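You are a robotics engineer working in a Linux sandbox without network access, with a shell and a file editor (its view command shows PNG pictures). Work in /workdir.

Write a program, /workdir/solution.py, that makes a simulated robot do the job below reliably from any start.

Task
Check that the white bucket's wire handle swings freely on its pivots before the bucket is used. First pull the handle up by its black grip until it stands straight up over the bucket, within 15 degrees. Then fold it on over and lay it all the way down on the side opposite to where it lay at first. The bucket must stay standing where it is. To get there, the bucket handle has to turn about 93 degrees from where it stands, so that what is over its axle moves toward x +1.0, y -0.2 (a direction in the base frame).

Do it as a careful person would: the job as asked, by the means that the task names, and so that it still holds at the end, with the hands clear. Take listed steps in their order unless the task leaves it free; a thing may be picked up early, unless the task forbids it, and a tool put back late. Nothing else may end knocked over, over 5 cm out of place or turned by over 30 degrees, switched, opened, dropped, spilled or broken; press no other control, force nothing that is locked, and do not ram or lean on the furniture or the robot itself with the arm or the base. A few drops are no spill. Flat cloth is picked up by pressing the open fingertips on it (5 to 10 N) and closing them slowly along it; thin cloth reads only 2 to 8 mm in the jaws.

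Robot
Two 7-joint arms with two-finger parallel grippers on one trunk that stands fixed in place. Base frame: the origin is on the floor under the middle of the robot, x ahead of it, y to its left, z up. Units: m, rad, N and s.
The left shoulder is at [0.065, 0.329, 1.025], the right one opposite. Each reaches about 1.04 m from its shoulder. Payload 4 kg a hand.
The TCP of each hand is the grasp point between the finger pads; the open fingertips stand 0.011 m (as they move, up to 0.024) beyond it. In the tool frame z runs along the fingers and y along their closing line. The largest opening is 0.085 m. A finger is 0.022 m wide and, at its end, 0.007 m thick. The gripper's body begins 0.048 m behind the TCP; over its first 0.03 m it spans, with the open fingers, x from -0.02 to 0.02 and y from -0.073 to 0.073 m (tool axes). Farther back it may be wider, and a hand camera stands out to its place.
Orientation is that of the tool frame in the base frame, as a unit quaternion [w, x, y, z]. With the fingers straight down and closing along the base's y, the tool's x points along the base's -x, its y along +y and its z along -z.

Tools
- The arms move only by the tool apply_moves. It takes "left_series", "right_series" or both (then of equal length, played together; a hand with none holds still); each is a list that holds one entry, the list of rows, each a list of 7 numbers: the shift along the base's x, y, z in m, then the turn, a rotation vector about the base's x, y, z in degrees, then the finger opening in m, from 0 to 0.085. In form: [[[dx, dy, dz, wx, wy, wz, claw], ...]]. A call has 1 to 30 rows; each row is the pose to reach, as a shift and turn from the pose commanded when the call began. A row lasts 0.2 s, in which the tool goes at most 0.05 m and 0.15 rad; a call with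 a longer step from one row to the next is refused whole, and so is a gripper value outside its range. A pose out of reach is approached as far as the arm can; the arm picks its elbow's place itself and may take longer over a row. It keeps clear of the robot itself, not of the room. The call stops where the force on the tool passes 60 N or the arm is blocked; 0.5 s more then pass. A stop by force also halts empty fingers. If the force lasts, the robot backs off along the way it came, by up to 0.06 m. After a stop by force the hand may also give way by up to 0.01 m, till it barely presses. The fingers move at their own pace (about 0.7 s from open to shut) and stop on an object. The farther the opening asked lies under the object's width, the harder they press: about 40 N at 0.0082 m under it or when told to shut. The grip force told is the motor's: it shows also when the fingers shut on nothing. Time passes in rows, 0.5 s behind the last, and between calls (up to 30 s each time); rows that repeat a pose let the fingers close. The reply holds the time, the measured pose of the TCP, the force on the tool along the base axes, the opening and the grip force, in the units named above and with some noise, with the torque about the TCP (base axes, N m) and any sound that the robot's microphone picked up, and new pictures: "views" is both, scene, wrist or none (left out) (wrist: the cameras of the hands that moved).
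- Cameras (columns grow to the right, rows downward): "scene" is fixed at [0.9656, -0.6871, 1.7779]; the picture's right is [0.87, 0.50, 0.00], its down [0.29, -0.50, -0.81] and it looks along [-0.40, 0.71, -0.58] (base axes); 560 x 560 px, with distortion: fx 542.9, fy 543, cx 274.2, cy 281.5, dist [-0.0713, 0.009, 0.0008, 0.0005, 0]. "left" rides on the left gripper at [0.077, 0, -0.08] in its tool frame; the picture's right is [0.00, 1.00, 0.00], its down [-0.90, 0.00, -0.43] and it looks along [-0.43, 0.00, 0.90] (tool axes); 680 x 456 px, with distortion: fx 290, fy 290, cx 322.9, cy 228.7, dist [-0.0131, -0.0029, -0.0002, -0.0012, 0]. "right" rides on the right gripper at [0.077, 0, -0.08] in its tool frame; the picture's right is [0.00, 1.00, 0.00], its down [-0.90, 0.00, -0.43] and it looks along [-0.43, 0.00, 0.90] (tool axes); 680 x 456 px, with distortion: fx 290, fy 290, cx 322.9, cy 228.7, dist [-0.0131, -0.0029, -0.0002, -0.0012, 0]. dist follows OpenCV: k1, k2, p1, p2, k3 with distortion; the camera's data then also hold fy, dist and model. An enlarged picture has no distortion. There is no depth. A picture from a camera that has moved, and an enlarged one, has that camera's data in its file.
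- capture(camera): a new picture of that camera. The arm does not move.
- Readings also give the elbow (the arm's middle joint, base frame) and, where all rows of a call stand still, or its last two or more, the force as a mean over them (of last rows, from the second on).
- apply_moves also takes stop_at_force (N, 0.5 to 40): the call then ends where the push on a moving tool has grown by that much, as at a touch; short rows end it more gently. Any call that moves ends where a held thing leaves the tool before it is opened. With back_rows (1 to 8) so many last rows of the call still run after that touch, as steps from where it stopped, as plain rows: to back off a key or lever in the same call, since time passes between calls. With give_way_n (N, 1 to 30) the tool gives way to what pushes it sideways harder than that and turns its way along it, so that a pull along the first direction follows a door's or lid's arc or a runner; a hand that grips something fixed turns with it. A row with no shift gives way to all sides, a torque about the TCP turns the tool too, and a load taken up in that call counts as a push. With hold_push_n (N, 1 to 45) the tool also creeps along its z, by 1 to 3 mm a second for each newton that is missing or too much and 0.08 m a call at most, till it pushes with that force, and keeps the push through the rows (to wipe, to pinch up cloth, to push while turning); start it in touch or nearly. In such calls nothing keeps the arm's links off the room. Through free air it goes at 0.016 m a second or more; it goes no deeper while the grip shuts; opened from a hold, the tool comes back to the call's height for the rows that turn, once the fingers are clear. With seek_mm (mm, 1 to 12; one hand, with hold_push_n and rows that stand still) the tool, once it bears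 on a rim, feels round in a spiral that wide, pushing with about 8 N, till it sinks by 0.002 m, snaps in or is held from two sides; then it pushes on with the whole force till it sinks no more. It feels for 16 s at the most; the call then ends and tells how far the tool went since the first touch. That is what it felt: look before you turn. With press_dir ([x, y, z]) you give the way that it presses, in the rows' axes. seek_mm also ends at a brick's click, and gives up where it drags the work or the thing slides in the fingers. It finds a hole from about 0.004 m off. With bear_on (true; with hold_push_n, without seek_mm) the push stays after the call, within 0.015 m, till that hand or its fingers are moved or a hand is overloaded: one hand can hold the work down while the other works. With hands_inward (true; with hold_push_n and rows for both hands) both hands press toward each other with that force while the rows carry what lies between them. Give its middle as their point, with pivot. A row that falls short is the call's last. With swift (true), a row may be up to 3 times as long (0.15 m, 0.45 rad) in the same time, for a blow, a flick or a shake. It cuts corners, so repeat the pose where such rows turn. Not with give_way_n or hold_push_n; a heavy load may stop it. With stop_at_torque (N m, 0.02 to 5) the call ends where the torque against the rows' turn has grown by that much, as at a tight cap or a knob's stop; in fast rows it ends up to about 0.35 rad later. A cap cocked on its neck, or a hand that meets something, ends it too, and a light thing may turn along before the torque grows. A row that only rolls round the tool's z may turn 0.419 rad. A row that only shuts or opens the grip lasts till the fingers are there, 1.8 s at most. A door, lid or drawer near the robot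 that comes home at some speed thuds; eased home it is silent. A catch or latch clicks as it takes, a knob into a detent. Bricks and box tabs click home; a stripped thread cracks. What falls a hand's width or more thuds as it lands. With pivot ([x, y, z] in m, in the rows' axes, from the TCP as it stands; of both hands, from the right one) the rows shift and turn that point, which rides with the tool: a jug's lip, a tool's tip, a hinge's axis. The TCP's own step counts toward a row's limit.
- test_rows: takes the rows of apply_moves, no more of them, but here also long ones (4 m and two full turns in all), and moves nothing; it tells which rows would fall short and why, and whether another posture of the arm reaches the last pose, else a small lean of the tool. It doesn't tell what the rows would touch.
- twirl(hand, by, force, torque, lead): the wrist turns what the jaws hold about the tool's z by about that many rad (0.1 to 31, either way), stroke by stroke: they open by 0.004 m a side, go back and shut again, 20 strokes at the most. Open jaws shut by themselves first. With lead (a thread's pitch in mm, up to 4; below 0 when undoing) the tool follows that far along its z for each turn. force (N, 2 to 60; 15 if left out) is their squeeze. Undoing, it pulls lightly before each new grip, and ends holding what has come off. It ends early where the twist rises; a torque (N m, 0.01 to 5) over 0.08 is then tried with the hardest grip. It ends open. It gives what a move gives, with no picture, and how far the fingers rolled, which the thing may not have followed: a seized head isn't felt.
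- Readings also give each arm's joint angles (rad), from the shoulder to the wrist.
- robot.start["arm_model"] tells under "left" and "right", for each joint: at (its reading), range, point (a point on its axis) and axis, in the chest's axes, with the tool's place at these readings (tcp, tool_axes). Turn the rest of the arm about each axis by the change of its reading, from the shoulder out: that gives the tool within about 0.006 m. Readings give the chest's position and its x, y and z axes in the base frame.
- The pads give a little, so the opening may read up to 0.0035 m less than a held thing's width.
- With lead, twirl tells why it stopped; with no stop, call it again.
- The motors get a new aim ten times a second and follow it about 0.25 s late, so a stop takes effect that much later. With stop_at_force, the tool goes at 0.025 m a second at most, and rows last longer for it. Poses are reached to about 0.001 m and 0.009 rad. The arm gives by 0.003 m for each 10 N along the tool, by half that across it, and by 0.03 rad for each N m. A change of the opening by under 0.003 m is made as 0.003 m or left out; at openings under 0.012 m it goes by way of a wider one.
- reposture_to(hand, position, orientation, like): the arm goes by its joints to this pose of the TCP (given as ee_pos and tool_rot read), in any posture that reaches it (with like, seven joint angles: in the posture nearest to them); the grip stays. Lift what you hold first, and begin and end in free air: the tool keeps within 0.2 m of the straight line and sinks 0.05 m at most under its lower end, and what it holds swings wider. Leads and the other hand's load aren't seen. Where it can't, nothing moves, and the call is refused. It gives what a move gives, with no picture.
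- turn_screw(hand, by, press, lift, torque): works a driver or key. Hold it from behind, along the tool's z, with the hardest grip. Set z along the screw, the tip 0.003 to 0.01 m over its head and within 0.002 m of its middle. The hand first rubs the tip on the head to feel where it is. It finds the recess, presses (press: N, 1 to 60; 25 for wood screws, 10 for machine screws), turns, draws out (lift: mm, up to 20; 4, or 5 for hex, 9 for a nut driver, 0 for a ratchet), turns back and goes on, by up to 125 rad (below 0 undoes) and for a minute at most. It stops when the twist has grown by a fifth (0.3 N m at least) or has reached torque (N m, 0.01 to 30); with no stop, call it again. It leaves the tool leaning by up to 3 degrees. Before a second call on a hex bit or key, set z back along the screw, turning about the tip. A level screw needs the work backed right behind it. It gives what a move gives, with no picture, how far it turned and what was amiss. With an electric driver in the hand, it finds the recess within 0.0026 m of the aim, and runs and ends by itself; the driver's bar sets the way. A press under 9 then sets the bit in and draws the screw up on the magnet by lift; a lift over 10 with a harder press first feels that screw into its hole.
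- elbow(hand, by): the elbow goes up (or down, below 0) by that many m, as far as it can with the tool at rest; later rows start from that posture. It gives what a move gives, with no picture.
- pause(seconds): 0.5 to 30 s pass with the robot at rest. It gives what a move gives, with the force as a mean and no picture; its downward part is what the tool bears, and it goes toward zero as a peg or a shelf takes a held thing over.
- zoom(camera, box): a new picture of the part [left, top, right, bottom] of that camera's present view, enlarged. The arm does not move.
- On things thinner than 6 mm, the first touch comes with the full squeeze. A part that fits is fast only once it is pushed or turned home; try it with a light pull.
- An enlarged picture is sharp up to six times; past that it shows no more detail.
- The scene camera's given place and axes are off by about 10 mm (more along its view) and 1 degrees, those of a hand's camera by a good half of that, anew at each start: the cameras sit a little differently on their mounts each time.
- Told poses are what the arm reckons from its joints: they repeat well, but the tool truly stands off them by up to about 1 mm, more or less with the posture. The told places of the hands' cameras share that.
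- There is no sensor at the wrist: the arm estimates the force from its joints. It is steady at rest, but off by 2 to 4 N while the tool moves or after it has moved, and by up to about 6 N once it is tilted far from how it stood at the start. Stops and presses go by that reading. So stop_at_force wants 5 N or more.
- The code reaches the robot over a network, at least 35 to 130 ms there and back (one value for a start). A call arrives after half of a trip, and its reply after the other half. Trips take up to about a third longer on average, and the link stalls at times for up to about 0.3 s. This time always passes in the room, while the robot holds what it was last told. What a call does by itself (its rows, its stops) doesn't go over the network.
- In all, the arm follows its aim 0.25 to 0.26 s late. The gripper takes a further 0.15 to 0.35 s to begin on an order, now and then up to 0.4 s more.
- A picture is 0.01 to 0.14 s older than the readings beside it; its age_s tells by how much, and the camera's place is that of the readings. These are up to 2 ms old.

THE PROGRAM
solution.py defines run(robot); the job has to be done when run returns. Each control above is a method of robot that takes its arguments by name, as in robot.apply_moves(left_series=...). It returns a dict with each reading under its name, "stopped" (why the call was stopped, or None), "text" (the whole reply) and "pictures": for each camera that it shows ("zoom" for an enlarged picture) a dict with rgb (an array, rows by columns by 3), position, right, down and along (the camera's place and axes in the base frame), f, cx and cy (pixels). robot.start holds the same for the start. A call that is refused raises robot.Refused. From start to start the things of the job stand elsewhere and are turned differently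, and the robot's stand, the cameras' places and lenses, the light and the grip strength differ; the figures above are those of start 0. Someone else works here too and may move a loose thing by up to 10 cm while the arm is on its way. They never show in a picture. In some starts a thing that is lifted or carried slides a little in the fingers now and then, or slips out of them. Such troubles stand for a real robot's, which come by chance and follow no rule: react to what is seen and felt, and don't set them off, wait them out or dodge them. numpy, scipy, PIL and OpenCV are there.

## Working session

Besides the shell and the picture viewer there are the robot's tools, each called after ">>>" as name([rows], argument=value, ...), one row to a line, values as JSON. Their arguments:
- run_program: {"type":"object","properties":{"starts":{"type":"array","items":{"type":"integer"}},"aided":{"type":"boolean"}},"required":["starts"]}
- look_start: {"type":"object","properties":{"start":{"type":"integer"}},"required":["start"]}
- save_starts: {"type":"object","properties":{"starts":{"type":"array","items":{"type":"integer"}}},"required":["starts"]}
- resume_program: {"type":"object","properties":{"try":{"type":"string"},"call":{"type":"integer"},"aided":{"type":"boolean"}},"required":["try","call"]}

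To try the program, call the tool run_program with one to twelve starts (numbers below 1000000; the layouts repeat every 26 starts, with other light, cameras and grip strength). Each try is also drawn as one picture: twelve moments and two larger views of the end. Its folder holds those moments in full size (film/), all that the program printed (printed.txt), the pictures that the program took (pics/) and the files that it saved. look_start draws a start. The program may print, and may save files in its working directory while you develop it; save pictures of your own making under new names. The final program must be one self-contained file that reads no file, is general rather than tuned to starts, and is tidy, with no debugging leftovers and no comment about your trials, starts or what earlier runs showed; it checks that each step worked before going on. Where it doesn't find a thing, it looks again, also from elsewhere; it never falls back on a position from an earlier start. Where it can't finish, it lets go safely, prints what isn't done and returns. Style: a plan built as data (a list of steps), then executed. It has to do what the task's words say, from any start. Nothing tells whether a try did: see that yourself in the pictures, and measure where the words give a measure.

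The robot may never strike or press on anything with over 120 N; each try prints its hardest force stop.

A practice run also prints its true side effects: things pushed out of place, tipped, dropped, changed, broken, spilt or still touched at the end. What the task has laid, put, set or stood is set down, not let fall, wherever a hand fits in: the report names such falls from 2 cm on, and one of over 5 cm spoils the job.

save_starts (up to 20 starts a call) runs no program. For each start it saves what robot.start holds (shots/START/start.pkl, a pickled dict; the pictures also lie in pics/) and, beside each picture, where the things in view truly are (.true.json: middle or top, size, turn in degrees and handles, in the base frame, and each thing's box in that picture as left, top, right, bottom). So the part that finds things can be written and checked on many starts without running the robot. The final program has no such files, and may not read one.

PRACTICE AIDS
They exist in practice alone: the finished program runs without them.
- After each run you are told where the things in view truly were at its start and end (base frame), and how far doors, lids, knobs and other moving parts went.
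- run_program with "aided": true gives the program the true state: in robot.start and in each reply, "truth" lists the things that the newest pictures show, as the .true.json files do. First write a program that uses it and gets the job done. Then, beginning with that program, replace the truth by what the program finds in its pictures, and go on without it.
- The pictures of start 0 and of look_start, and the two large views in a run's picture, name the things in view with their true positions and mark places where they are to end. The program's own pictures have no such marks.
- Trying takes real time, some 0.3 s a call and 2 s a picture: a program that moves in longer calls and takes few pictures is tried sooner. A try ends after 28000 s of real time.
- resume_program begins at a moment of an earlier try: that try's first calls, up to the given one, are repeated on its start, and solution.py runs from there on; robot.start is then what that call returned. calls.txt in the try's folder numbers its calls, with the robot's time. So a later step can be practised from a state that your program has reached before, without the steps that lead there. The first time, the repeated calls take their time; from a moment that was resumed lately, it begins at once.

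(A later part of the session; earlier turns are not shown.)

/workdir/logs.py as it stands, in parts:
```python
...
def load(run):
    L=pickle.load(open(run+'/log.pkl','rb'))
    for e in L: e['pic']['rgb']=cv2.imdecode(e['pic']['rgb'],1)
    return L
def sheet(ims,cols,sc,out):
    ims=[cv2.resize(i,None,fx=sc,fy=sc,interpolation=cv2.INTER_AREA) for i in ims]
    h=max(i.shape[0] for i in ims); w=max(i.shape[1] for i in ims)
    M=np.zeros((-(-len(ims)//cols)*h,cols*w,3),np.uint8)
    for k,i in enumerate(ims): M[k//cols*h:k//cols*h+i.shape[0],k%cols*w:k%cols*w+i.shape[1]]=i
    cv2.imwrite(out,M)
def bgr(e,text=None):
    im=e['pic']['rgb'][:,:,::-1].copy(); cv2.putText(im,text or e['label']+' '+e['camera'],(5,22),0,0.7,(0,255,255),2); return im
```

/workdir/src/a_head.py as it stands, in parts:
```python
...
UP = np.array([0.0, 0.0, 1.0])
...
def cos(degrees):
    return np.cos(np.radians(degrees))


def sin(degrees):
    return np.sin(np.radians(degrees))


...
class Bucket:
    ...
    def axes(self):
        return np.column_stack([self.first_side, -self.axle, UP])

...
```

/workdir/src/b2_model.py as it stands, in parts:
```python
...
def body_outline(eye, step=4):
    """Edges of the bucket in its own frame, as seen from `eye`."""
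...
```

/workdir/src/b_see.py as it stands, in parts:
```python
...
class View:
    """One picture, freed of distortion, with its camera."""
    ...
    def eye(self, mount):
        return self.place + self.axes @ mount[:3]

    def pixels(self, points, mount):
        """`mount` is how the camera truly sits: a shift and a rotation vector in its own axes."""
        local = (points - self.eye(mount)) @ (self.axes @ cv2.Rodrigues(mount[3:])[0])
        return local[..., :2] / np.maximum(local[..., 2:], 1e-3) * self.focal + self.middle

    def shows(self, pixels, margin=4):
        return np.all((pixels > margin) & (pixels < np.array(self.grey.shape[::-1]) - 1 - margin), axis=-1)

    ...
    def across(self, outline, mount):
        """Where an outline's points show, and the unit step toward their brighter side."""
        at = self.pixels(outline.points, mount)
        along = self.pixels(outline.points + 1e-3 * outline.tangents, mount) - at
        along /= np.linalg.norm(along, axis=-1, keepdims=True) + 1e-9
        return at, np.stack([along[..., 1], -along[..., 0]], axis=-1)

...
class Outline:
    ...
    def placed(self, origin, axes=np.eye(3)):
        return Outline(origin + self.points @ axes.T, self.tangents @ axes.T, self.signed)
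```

```bash
cd /workdir && cat vis.py learn_shape.py logs.py mock.py plantest.py mont.py
```

```text
from logs import *
import os
exec(open('src/a_head.py').read()+open('src/b_see.py').read()+open('src/b2_model.py').read())
np.set_printoptions(precision=2,suppress=True,linewidth=200)
SIG=np.r_[[0.004]*3,[0.006]*3]
def calib(v):
    O=finger_outline(v)
    g=np.stack(np.meshgrid(np.arange(-16,16.1,1),np.arange(-16,16.1,1),np.arange(-15,15.1,3)),-1).reshape(-1,3)*1e-3
    sc=v.contrast(O.placed(-(g@v.axes.T)[:,None]),np.zeros(6),2).mean(1); m=np.r_[g[sc.argmax()],0,0,0]
    for reach in (4,2,2):
        t,n,k=v.edges(O,m,reach)
        m=least_squares(lambda m:np.r_[((v.pixels(O.points,m)-t)*n).sum(1)*k/0.7,m/SIG],m,loss='soft_l1',x_scale=1e-3).x
    return m
def draw(v,O,m,im,sc,col=(0,0,255)):
    at,n=v.across(O,m)
    for a,b,s in zip(at,n,O.signed):
        if not v.shows(a): continue
        p=(a+.5)*sc-.5
        cv2.circle(im,tuple(np.round(p).astype(int)),1,col,-1)
        if s: cv2.line(im,tuple(np.round(p+b*4).astype(int)),tuple(np.round(p+b*9).astype(int)),(0,200,0),1)
def canvas(v,sc): return cv2.cvtColor(cv2.resize(v.grey,None,fx=sc,fy=sc,interpolation=cv2.INTER_CUBIC).clip(0,255).astype(np.uint8),cv2.COLOR_GRAY2BGR)
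exec(open('vis.py').read())
import sys
from scipy.sparse import lil_matrix
def hand_balls(pose):
    y=pose.opening/2+0.005
    B=[(0,s*y,z,0.016) for s in (1,-1) for z in (0.008,-0.008,-0.024)]+[(0,s*(y/2+0.035),z,0.028) for s in (1,-1) for z in (-0.04,-0.06)]
    B=np.array(B); return np.c_[pose.place+B[:,:3]@pose.axes.T,B[:,3]]
def hidden(eye,pts,balls):
    d=pts-eye; L=np.linalg.norm(d,axis=1); d=d/L[:,None]; c=balls[:,:3]-eye
    t=np.clip(d@c.T,0,L[:,None]); return (np.linalg.norm(c[None]-t[...,None]*d[:,None],axis=-1)<balls[:,3]).any(1)
def behind_body(eye,pts):
    d=eye-pts; d/=np.linalg.norm(d,axis=1,keepdims=True); q=pts[:,None]+np.linspace(0.004,0.3,60)[:,None]*d[:,None]
    r=np.interp(q[...,2],[FOOT,0.004,0.005,LIP_TOP+.002,LIP_TOP+.003],[0.105,0.132,0.14,0.14,0],left=0)
    return (np.linalg.norm(q[...,:2],axis=-1)<r).any(1)
runs=[]
for r in sorted(glob.glob('runs/01[5-9]_*')):
    L=load(r); V=[]; F={}
    for e in L:
        if e['camera']=='scene': continue
        if e['label']=='raised': F[e['camera']]=View(e['camera'],e['pic'])
        if e['label'] in('look','parked','waiting'):
            v=View(e['camera'],e['pic']); v.label=e['label']; rd=e['reading']; bl=[]
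            for h in HANDS:
                w,x,y,z=rd[h+'_tool_rot']; bl.append(hand_balls(Pose(np.array(rd[h+'_ee_pos']),Rotation.from_quat([x,y,z,w]).as_matrix())))
            v.balls=np.concatenate(bl); V.append(v)
    runs.append(dict(name=r,V=V,F=F,c=L[0]['centre'],h=L[0]['heading'],x=np.r_[np.zeros(4),calib(F['left']),calib(F['right'])]))
# shape: crest3 skirt2 heel2 | grip radial, along scale, arc | finger offset 3
G0=np.array([*CREST,*SKIRT[:2],*HEEL[:2],0,0,-.001,0,0,0]); G=G0.copy()
GS=np.array([.003,.003,.002,.003,.003,.004,.002,.002,.004,.002,.001,.001,.001])
bear=np.arange(0,360,4)
def parts(G,eye,grip):
    c,tc,fc=circle_outline(eye,G[:3],1,bear); s,ts,fs=circle_outline(eye,(*G[3:5],0),-1,bear); h,th,fh=circle_outline(eye,(*G[5:7],0.002),-1,bear)
    mid=ARC*np.array([cos(-3),0,sin(-3)]); g=(grip.points-mid)*[1+G[7]/0.01,1+G[8]/0.046,1+G[7]/0.01]+mid*(1+G[9]/ARC)
    return Outline(c,-tc,fc)+Outline(s,ts,fs)+Outline(h,th,fh)+Outline(g,grip.tangents,grip.signed)
kind=np.repeat([0,1,2,3],[90,90,90,48])
def mount(x,cam): return x[4:10] if cam=='left' else x[10:16]
def bucket(R,x): return Bucket(R['c']+x[:3],R['h']+np.degrees(x[3]))
def fingers(v,G):
    O=finger_outline(v); T=v.axes@HAND_CAMERA.axes.T; n=len(O.points)//2
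    return Outline(O.points+np.repeat([G[10:13],G[10:13]*[1,-1,1]],n,axis=0)@T.T,O.tangents,O.signed)
def res(R,x,G):
    b=bucket(R,x); out=[]
    for v,eye,grip,(t,n,k) in R['E']:
        out.append(((v.pixels(parts(G,eye,grip).placed(b.centre,b.axes).points,mount(x,v.camera))-t)*n).sum(1)*k/0.7)
    for v,(t,n,k) in R['FE']: out.append(((v.pixels(fingers(v,G).points,mount(x,v.camera))-t)*n).sum(1)*k/0.4)
    return np.concatenate(out)
XS=np.r_[.0004,.0004,.0003,.005,SIG,SIG]
for reach in (6,4,3,2.5,2.5):
    H=np.diag(1/GS**2); g=(G-G0)/GS**2; keep=[]
    for R in runs:
        x=R['x']; b=bucket(R,x); R['E']=[]
        for v in R['V']:
            m=mount(x,v.camera); eye=(v.eye(m)-b.centre)@b.axes; grip=grip_outline(eye,-3); O=parts(G,eye,grip)
            sq=(cos(bear)*eye[0]+sin(bear)*eye[1]-LIP_OUTSIDE)/np.linalg.norm(eye[:2]); ns=(np.abs(bear-180)>30)|('spout' in sys.argv)
            ok=np.r_[(np.abs(sq)>0.12)&ns,(sq>0.12)&ns,(sq>0.2)&(bear%8==0),~behind_body(eye,grip.points)]
            gb=np.array([[*(ARC*np.array([cos(-3),0,sin(-3)])+[0,y,0]),0.014] for y in np.linspace(-.04,.04,6)])
            ok[:270]&=~hidden(eye,O.points[:270],gb); O=O.placed(b.centre,b.axes); ok&=~hidden(v.eye(m),O.points,v.balls)
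            t,n,k=v.edges(O,m,reach if v.label!='look' else max(2,reach/2)); R['E'].append((v,eye,grip,(t,n,k&ok)))
        R['FE']=[(v,v.edges(fingers(v,G),mount(x,c),2)) for c,v in R['F'].items()]
        r=res(R,x,G); w=1/(1+r**2/max(1,reach/2)**2)
        Jx=np.array([(res(R,x+d*1e-5,G)-r)/1e-5 for d in np.eye(16)]).T; Jg=np.array([(res(R,x,G+d*1e-5)-r)/1e-5 for d in np.eye(13)]).T
        A=Jx.T@(w[:,None]*Jx)+np.diag(25/XS**2)*np.diag(np.r_[np.ones(4),np.full(12,1/25)]); B=Jx.T@(w[:,None]*Jg); a=Jx.T@(w*r)+x/XS**2*np.r_[np.full(4,25),np.ones(12)]
        H+=Jg.T@(w[:,None]*Jg)-B.T@np.linalg.solve(A,B); g+=Jg.T@(w*r)-B.T@np.linalg.solve(A,a); keep.append((A,B,a))
    dG=-np.linalg.solve(H,g); G=G+dG
    for R,(A,B,a) in zip(runs,keep): R['x']=R['x']-np.linalg.solve(A,a+B@dG)
    print(reach,G*1e3)
for R in runs: print(R['name'],R['x']*1e3)
print('mean',np.mean([R['x'] for R in runs],0)*1e3)
# residuals by kind and view
rows=[]
for R in runs:
    r=res(R,R['x'],G)[:318*len(R['E'])].reshape(-1,318)*0.7
    for (v,eye,grip,(t,n,k)),rr in zip(R['E'],r):
        O=parts(G,eye,grip); d=np.linalg.norm(O.points-eye,axis=1)
        for i in np.flatnonzero(k): rows.append((('look','parked','waiting').index(v.label),kind[i],O.signed[i],rr[i],rr[i]*d[i]/290*1e3,(i%90)*4 if i<270 else abs(O.points[i,1])*1e3))
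rows=np.array(rows)
for l in range(3):
    for k in range(4):
        for s in (0,1):
            q=rows[(rows[:,0]==l)&(rows[:,1]==k)&(rows[:,2]==s)]
            if len(q): print(l,k,s,len(q),np.median(q[:,3]).round(2),(1.48*np.median(np.abs(q[:,3]-np.median(q[:,3])))).round(2))
q=rows[(rows[:,1]==3)&(rows[:,0]>0)]
print([(y,np.median(q[(q[:,5]>=y)&(q[:,5]<y+4),4]).round(2)) for y in range(0,46,4)])
q=rows[(rows[:,1]==0)&(rows[:,0]>0)]
print([(y,float(np.median(q[(q[:,5]>=y)&(q[:,5]<y+12),4]).round(2))) for y in range(0,360,12)])
# refine the finger edges with the mounts of the bundle
S0=np.array([[a,b] for a,b,n in FINGER_EDGES])/1000; CNT=[n for a,b,n in FINGER_EDGES]
def fo(v,S):
    p=np.concatenate([np.linspace(a,b,n) for (a,b),n in zip(S,CNT)]); return v.place+(np.r_[p,p*[1,-1,1]]-HAND_CAMERA.place)@(v.axes@HAND_CAMERA.axes.T).T
def fr(x):
    S=x.reshape(-1,2,3); return np.concatenate([((v.pixels(fo(v,S),mount(R['x'],v.camera))-t)*n).sum(1)*k/0.4 for R in runs for v,(t,n,k) in R['FE']]+[(S-S0).ravel()/0.001])
s=least_squares(fr,S0.ravel(),loss='cauchy',x_scale=1e-3); print((s.x.reshape(-1,6)*1e3).round(1).tolist())
import pickle,cv2,numpy as np,glob
def load(run):
    L=pickle.load(open(run+'/log.pkl','rb'))
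    for e in L: e['pic']['rgb']=cv2.imdecode(e['pic']['rgb'],1)
    return L
def sheet(ims,cols,sc,out):
    ims=[cv2.resize(i,None,fx=sc,fy=sc,interpolation=cv2.INTER_AREA) for i in ims]
    h=max(i.shape[0] for i in ims); w=max(i.shape[1] for i in ims)
    M=np.zeros((-(-len(ims)//cols)*h,cols*w,3),np.uint8)
    for k,i in enumerate(ims): M[k//cols*h:k//cols*h+i.shape[0],k%cols*w:k%cols*w+i.shape[1]]=i
    cv2.imwrite(out,M)
def bgr(e,text=None):
    im=e['pic']['rgb'][:,:,::-1].copy(); cv2.putText(im,text or e['label']+' '+e['camera'],(5,22),0,0.7,(0,255,255),2); return im
import sys,pickle,json,runpy,numpy as np,os
from scipy.spatial.transform import Rotation as R
i=sys.argv[1]
class Robot:
    class Refused(Exception): pass
    def __init__(s):
        s.start=pickle.load(open(f'/workdir/shots/{i}/start.pkl','rb')); s.start['truth']=json.load(open(f'/workdir/shots/{i}/pics/000_scene.true.json'))['things']; s.r=dict(s.start)
    def capture(s,camera): return dict(pictures={camera:s.start['pictures'][camera]},truth=s.start['truth'])
    def pause(s,seconds): return dict(s.r)
    def reposture_to(s,hand,position,orientation,like):
        s.r[hand+'_ee_pos']=position; s.r[hand+'_tool_rot']=orientation; s.r[hand+'_joint angles']=like; return dict(s.r)
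    def apply_moves(s,views,**k):
        for h in ('left','right'):
            if h+'_series' in k:
                rows=np.array(k[h+'_series'][0]); assert len(rows)<=30; row=rows[-1]
                s.r[h+'_ee_pos']=list(np.array(s.r[h+'_ee_pos'])+row[:3]); w,x,y,z=s.r[h+'_tool_rot']
                x,y,z,w=(R.from_rotvec(row[3:6],degrees=True)*R.from_quat([x,y,z,w])).as_quat(); s.r[h+'_tool_rot']=[w,x,y,z]; s.r[h+'_gripper_width']=row[6]
        return dict(s.r)
os.chdir('/tmp'); runpy.run_path('/workdir/solution.py')['run'](Robot())
import sys,pickle,json,time
exec(open('src/a_head.py').read()+open('src/c_plan.py').read())
np.set_printoptions(precision=2,suppress=True,linewidth=200)
def truth(i):
    t=json.load(open(f'shots/{i}/pics/000_scene.true.json'))['things']; h=t[0]
    v=np.array(h['handles'][0])-h['pivot']
    return Bucket(np.array(h['pivot']),np.degrees(np.arctan2(v[1],v[0]))%360)
for i in map(int,sys.argv[1:]):
    st=pickle.load(open(f'shots/{i}/start.pkl','rb')); arms={h:Arm(st,h) for h in HANDS}; b=truth(i); t=time.time()
    r=choose_holds(arms,b)
    if r is None: print(i,'NONE'); continue
    print(i,b.centre,round(b.heading),list(vars(r[0]).values()),r[1],list(vars(r[2]).values()),r[3],np.array(r[4:]),round(time.time()-t))
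import sys,cv2,numpy as np
out=sys.argv[1]; cols=int(sys.argv[2]); sc=float(sys.argv[3])
ims=[]
for f in sys.argv[4:]:
    im=cv2.imread(f); im=cv2.resize(im,None,fx=sc,fy=sc,interpolation=cv2.INTER_AREA)
    cv2.putText(im,f[-40:],(3,12),0,0.4,(0,255,255),1); ims.append(im)
h=max(i.shape[0] for i in ims); w=max(i.shape[1] for i in ims)
rows=(len(ims)+cols-1)//cols
M=np.zeros((rows*h,cols*w,3),np.uint8)
for k,i in enumerate(ims): M[k//cols*h:k//cols*h+i.shape[0],k%cols*w:k%cols*w+i.shape[1]]=i
cv2.imwrite(out,M)
```

```bash
cd /workdir && ls runs | tail -30 && cat runs/016_start2/printed.txt && head -70 runs/016_start2/calls.txt | cut -c1-220 && ls runs/016_start2 && nproc && free -g
```

```text
003_start3
004_start3
005_start4
006_start4
007_start4
008_start4
009_start4
010_start4
011_start4
012_start0
012_start1
013_start0
013_start1
014_start0
014_start1
015_start0
015_start1
016_start10
016_start12
016_start13
016_start14
016_start17
016_start18
016_start19
016_start2
016_start3
016_start5
016_start6
016_start7
['right', 15, 26, -1] ['left', 1, 48, 35, 10.0]
parked  t=49 moved [0. 0. 0.] head 212.9 angle -3 tilt 0 0.0853 0.1
lifted  t=58 moved [2. 1. 0.] head 213.1 angle 27 tilt 0 0.0853 0.6
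deep    t=64 moved [2. 1. 0.] head 212.9 angle 28 tilt 0 0.0203 3.4
at90    t=70 moved [2. 1. 0.] head 212.9 angle 89 tilt 0 0.0203 4.0
at115   t=74 moved [2. 1. 0.] head 212.9 angle 112 tilt 0 0.0203 3.0
at140   t=78 moved [-3. -2.  0.] head 212.7 angle 138 tilt 0 0.0203 3.8
at160   t=81 moved [-3. -1.  0.] head 213.0 angle 158 tilt 0 0.0203 3.1
[0.403, 0.796, 0.23, 0.737, -1.016, 0.773, -0.719]
under   t=90 moved [ 0. -5.  0.] head 215.1 angle 158 tilt 0 0.0203 2.8
[-0.136, 0.436, -0.056, 1.574, -1.71, 0.84, 0.435]
out     t=97 moved [ 1. -4.  0.] head 214.9 angle 159 tilt 0 0.0403 0.1
half    t=100 moved [ 1. -4.  0.] head 214.8 angle 171 tilt 0 0.0403 0.1
end     t=108 moved [ 1. -4.  0.] head 214.9 angle 183 tilt 0 0.0403 0.0
1 1.8 s apply_moves
2 3.6 s apply_moves
3 3.7 s capture
4 3.8 s capture
5 14.8 s reposture_to
6 28.3 s reposture_to
7 28.4 s capture
8 28.6 s capture
9 28.7 s capture
10 41.1 s reposture_to
11 48.8 s reposture_to
12 48.9 s capture
13 49.0 s capture
14 49.1 s capture
15 51.3 s apply_moves
16 51.4 s capture
17 53.4 s apply_moves
18 57.6 s apply_moves
19 57.7 s capture
20 61.8 s apply_moves
21 61.9 s capture
22 63.7 s apply_moves
23 63.8 s capture
24 66.8 s apply_moves
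25 66.9 s capture
26 70.0 s apply_moves
27 70.0 s capture
28 70.4 s capture
29 70.5 s capture
30 73.6 s apply_moves
31 73.7 s capture
32 77.5 s apply_moves
33 77.5 s capture
34 81.3 s apply_moves
35 81.4 s capture
36 81.5 s capture
37 81.7 s capture
38 83.9 s apply_moves
39 84.0 s capture
40 86.4 s apply_moves
41 86.5 s capture
42 88.1 s apply_moves
43 89.9 s apply_moves
44 90.0 s capture
45 92.8 s apply_moves
46 92.9 s capture
47 96.3 s apply_moves
48 97.3 s apply_moves
49 97.4 s capture
50 97.6 s capture
51 100.2 s apply_moves
52 100.3 s capture
53 103.3 s apply_moves
54 105.1 s apply_moves
55 108.3 s apply_moves
56 108.4 s capture
57 108.5 s capture
58 108.7 s capture
calls.txt
film
film.png
log.pkl
pics
printed.txt
solution.py
2
               total        used        free      shared  buff/cache   available
Mem:               3           0           3           0           0           3
Swap:              0           0           0
```

```bash
cd /workdir && python -c "
from logs import *
L=load('runs/016_start2')
sheet([bgr(e) for e in L if e['label'] in ('raised','look','parked','waiting','lifted','deep','at90','at160','hnear','under','out','end')],5,0.55,'pics/s2.png')
print([(e['label'],e['camera']) for e in L])
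"
```

```text
[('raised', 'left'), ('raised', 'right'), ('look', 'scene'), ('look', 'left'), ('look', 'right'), ('parked', 'scene'), ('parked', 'left'), ('parked', 'right'), ('waiting', 'right'), ('lifted', 'right'), ('narrow', 'left'), ('deep', 'right'), ('at60', 'left'), ('at90', 'scene'), ('at90', 'right'), ('at90', 'left'), ('at115', 'left'), ('at140', 'left'), ('at160', 'scene'), ('at160', 'right'), ('at160', 'left'), ('hwait', 'left'), ('hnear', 'left'), ('under', 'left'), ('loosed', 'right'), ('out', 'left'), ('out', 'right'), ('half', 'left'), ('end', 'scene'), ('end', 'left'), ('end', 'right')]
```

View /workdir/pics/s2.png

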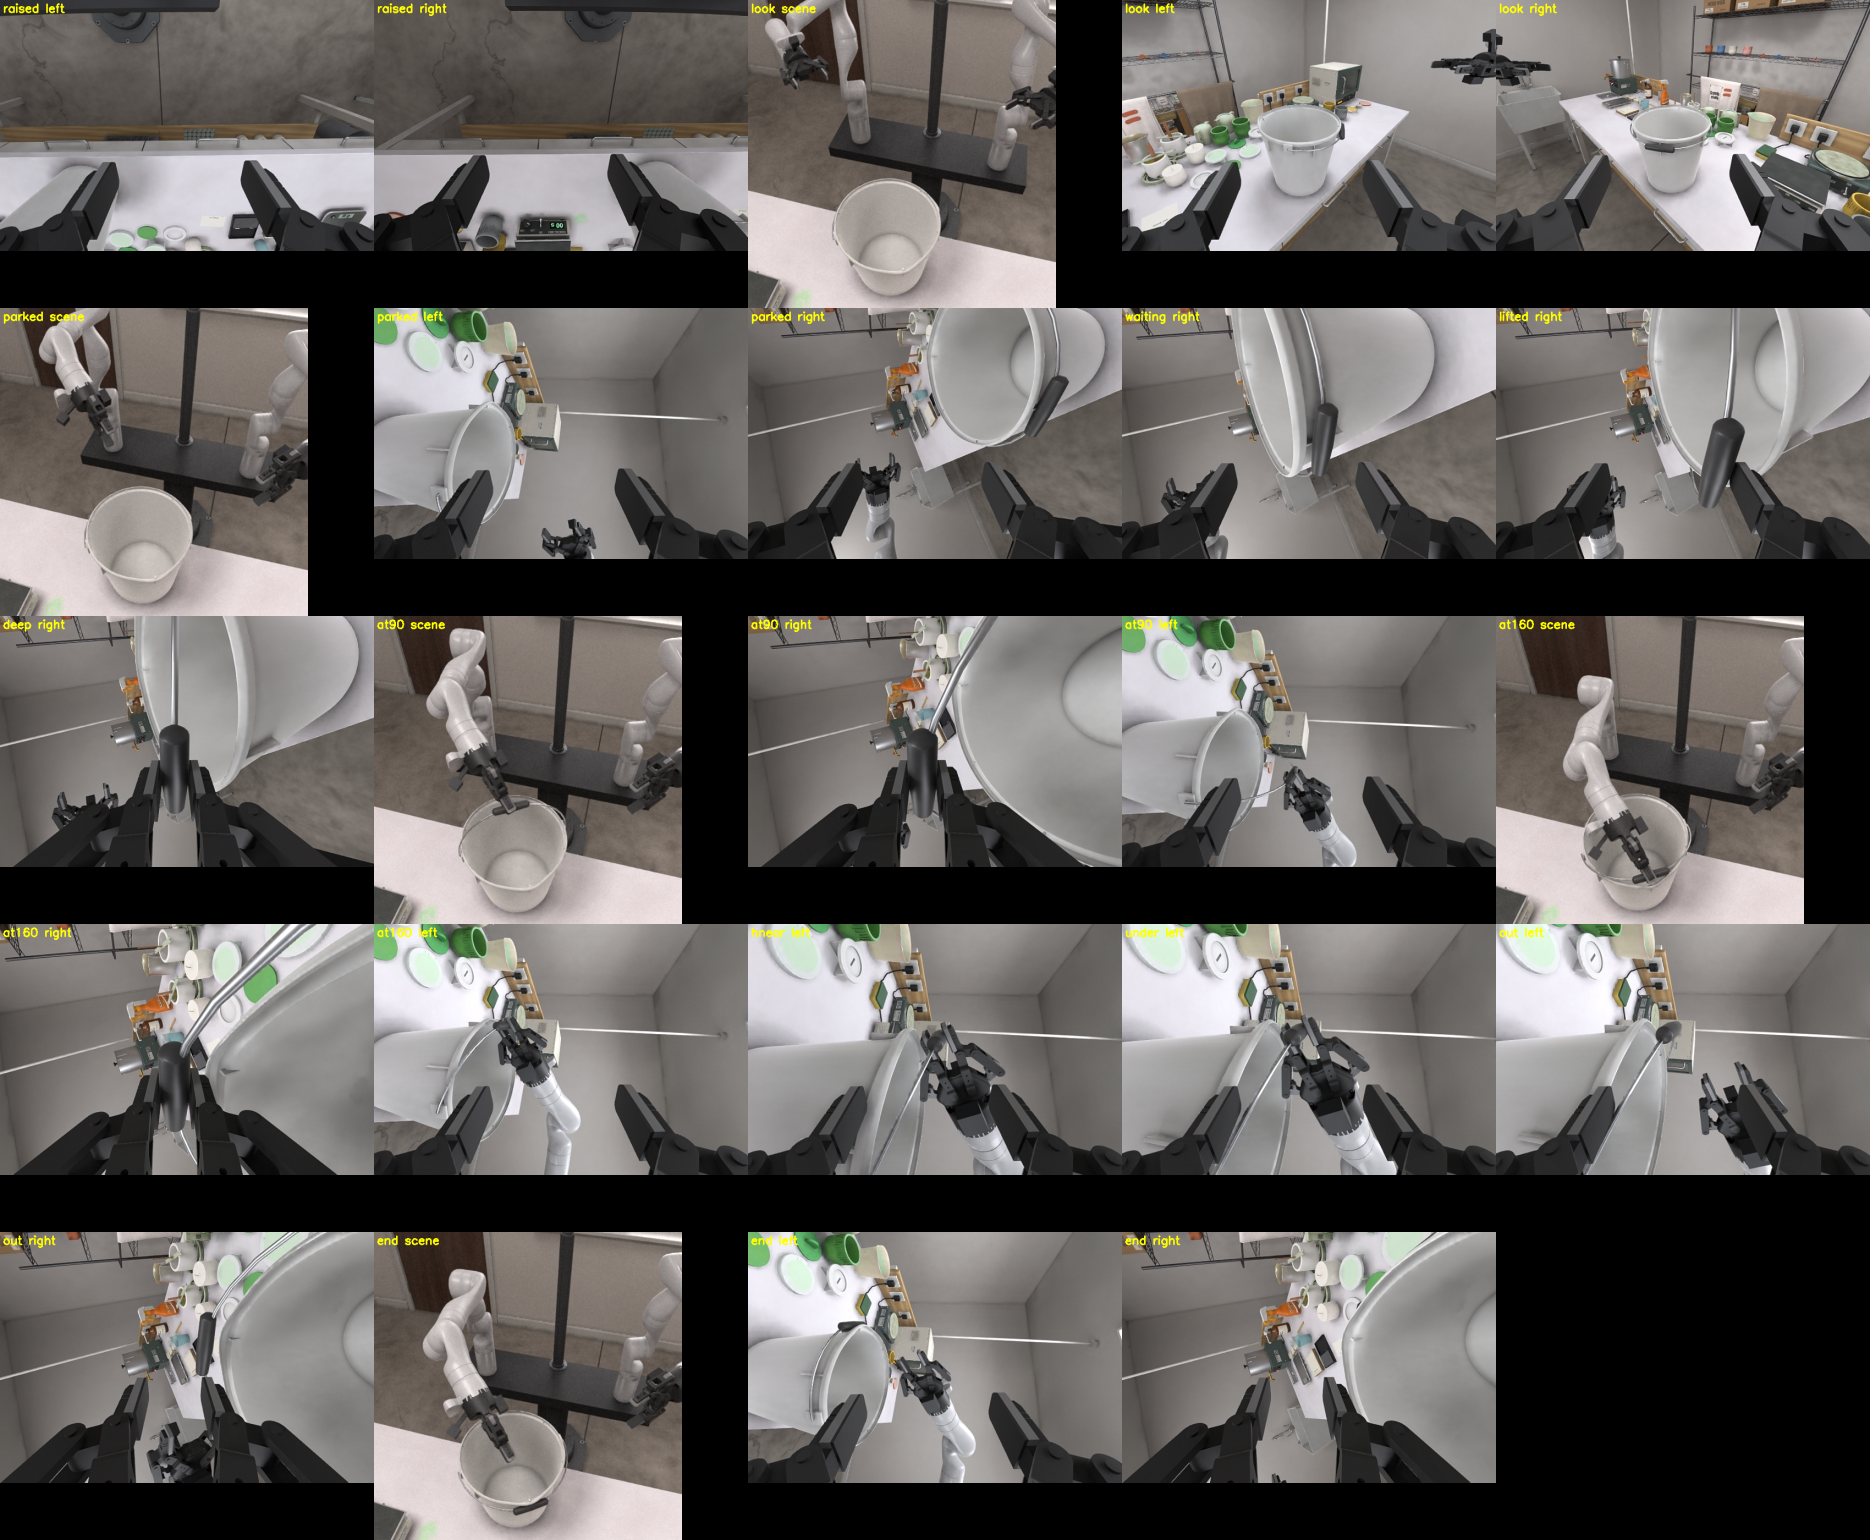

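```bash
cd /workdir && cat > search_test.py <<'EOF'
exec(open('vis.py').read())
import json,time,sys
def lines(view):
    dy,dx=np.gradient(view.grey)
    slope=(dx+1j*dy)/(view.grey+10)
    d=slope**2/(np.abs(slope)**2+0.012**2)
    return cv2.GaussianBlur(np.dstack([d.real,d.imag]).astype(np.float32),(0,0),2.0)@np.array([1,1j],np.complex64)
ZONE=np.array([[0.35,-0.6,0.75],[1.15,0.6,1.45]])
def search(view,m):
    T=lines(view); eye=view.eye(m); step=np.degrees(4/view.focal[0]); found=[]
    dip,dist=[g.ravel() for g in np.meshgrid(np.arange(8,70,step),0.35*1.04**np.arange(40))]
    for bearing in np.degrees(np.arctan2(view.axes[1,2],view.axes[0,2]))+np.arange(-45,45,step):
        way=np.array([cos(bearing),sin(bearing),0])
        c=eye+dist[:,None]*(cos(dip)[:,None]*way-sin(dip)[:,None]*UP)
        c=c[np.all((c>ZONE[0])&(c<ZONE[1]),axis=1)&view.shows(view.pixels(c,m),20)]
        if not len(c): continue
        crest,skirt,heel=body_outline(eye-c.mean(0),10)
        at,n=view.across((crest+skirt+heel).placed(c[:,None]),m)
        ok=view.shows(at); col,row=np.where(ok[...,None],at+.5,0).astype(int).transpose(2,0,1)
        s=((T[row,col]*(n[...,0]-1j*n[...,1])**2).real*ok).mean(1)
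        found.append(np.c_[s,c])
    f=np.concatenate(found); return f[np.argsort(-f[:,0])]
def report(name,v,m,c):
    t=time.time(); f=search(v,m); px=v.pixels(f[:,1:],m); near=np.linalg.norm(px-v.pixels(c,m),axis=1)<30
    print(name,len(f),'best',f[0,0].round(2),'err',((f[0,1:]-c)*1e3).round(0),'other',f[~near][0,0].round(2),round(time.time()-t,1))
if __name__=='__main__':
  for i in range(0,26):
    st=pickle.load(open(f'shots/{i}/start.pkl','rb')); h=json.load(open(f'shots/{i}/pics/000_scene.true.json'))['things'][0]
    report(i,View('scene',st['pictures']['scene']),np.zeros(6),np.array(h['pivot']))
  for r in sorted(glob.glob('runs/01[56]_*'))[:6]:
    for e in load(r):
        if e['label']=='look' and e['camera']!='scene': report(r+e['camera'],View(e['camera'],e['pic']),np.zeros(6),e['centre'])
EOF
python search_test.py
```

```text
0 340298 best 0.67 err [-22.  11. -56.] other 0.39 2.5
1 374546 best 0.63 err [16.  0.  1.] other 0.45 2.7
2 362909 best 0.63 err [23. 16. -3.] other 0.38 2.6
3 351343 best 0.68 err [ -4. -18. -18.] other 0.41 2.5
4 364288 best 0.61 err [ -1.   2. -51.] other 0.53 2.6
5 375108 best 0.66 err [-19.  13. -26.] other 0.39 2.5
6 324996 best 0.66 err [  5.  30. -17.] other 0.38 2.3
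7 308052 best 0.58 err [10.  6. -5.] other 0.43 2.0
8 375963 best 0.69 err [  6.  31. -20.] other 0.44 2.4
9 367454 best 0.69 err [-4. -7. 10.] other 0.42 2.6
10 375634 best 0.66 err [25.  0. -4.] other 0.37 2.7
11 315202 best 0.7 err [ -4.  17. -28.] other 0.44 2.1
12 356707 best 0.7 err [-11.   4.   0.] other 0.35 2.4
13 349406 best 0.64 err [ -1. -16.   6.] other 0.41 2.3
14 303129 best 0.64 err [ -0.   0. -25.] other 0.37 2.1
15 289740 best 0.64 err [-35. -21. -28.] other 0.36 2.0
16 365233 best 0.61 err [ -9.   9. -16.] other 0.38 2.5
17 325044 best 0.67 err [ -2.  -6. -17.] other 0.43 2.3
18 330251 best 0.64 err [-15.  30. -41.] other 0.33 2.2
19 310921 best 0.67 err [-14.  17. -31.] other 0.34 2.1
20 364144 best 0.62 err [-30. -14. -10.] other 0.39 2.5
21 358289 best 0.68 err [ 11. -28. -26.] other 0.42 2.5
22 357896 best 0.6 err [ 12.   9. -14.] other 0.33 2.5
23 288875 best 0.65 err [-16.  16.   4.] other 0.39 2.0
24 210883 best 0.59 err [ -4.  -3. -42.] other 0.52 1.5
25 379900 best 0.71 err [-40.   9.  -4.] other 0.48 2.7
runs/015_start0left 200565 best 0.64 err [ 20.  -6. -23.] other 0.41 1.3
runs/015_start0right 199768 best 0.65 err [  3.  13. -23.] other 0.41 1.3
runs/015_start1left 207195 best 0.63 err [ 1. -2. -1.] other 0.49 1.3
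runs/015_start1right 201912 best 0.68 err [ 9.  2. -4.] other 0.45 1.3
runs/016_start10left 193254 best 0.61 err [ 27. -17. -20.] other 0.45 1.2
runs/016_start10right 209633 best 0.64 err [ 22.  20. -22.] other 0.47 1.4
runs/016_start12left 183898 best 0.7 err [ 5. -9.  5.] other 0.49 1.2
runs/016_start12right 213701 best 0.57 err [ 14.  12. -13.] other 0.41 1.4
runs/016_start13left 205388 best 0.59 err [ 21. -10. -20.] other 0.49 1.4
runs/016_start13right 205341 best 0.63 err [13.  1. -1.] other 0.46 1.4
runs/016_start14left 219615 best 0.68 err [ 10.  -2. -14.] other 0.51 1.5
runs/016_start14right 163288 best 0.66 err [11. 22. -9.] other 0.42 1.0
```

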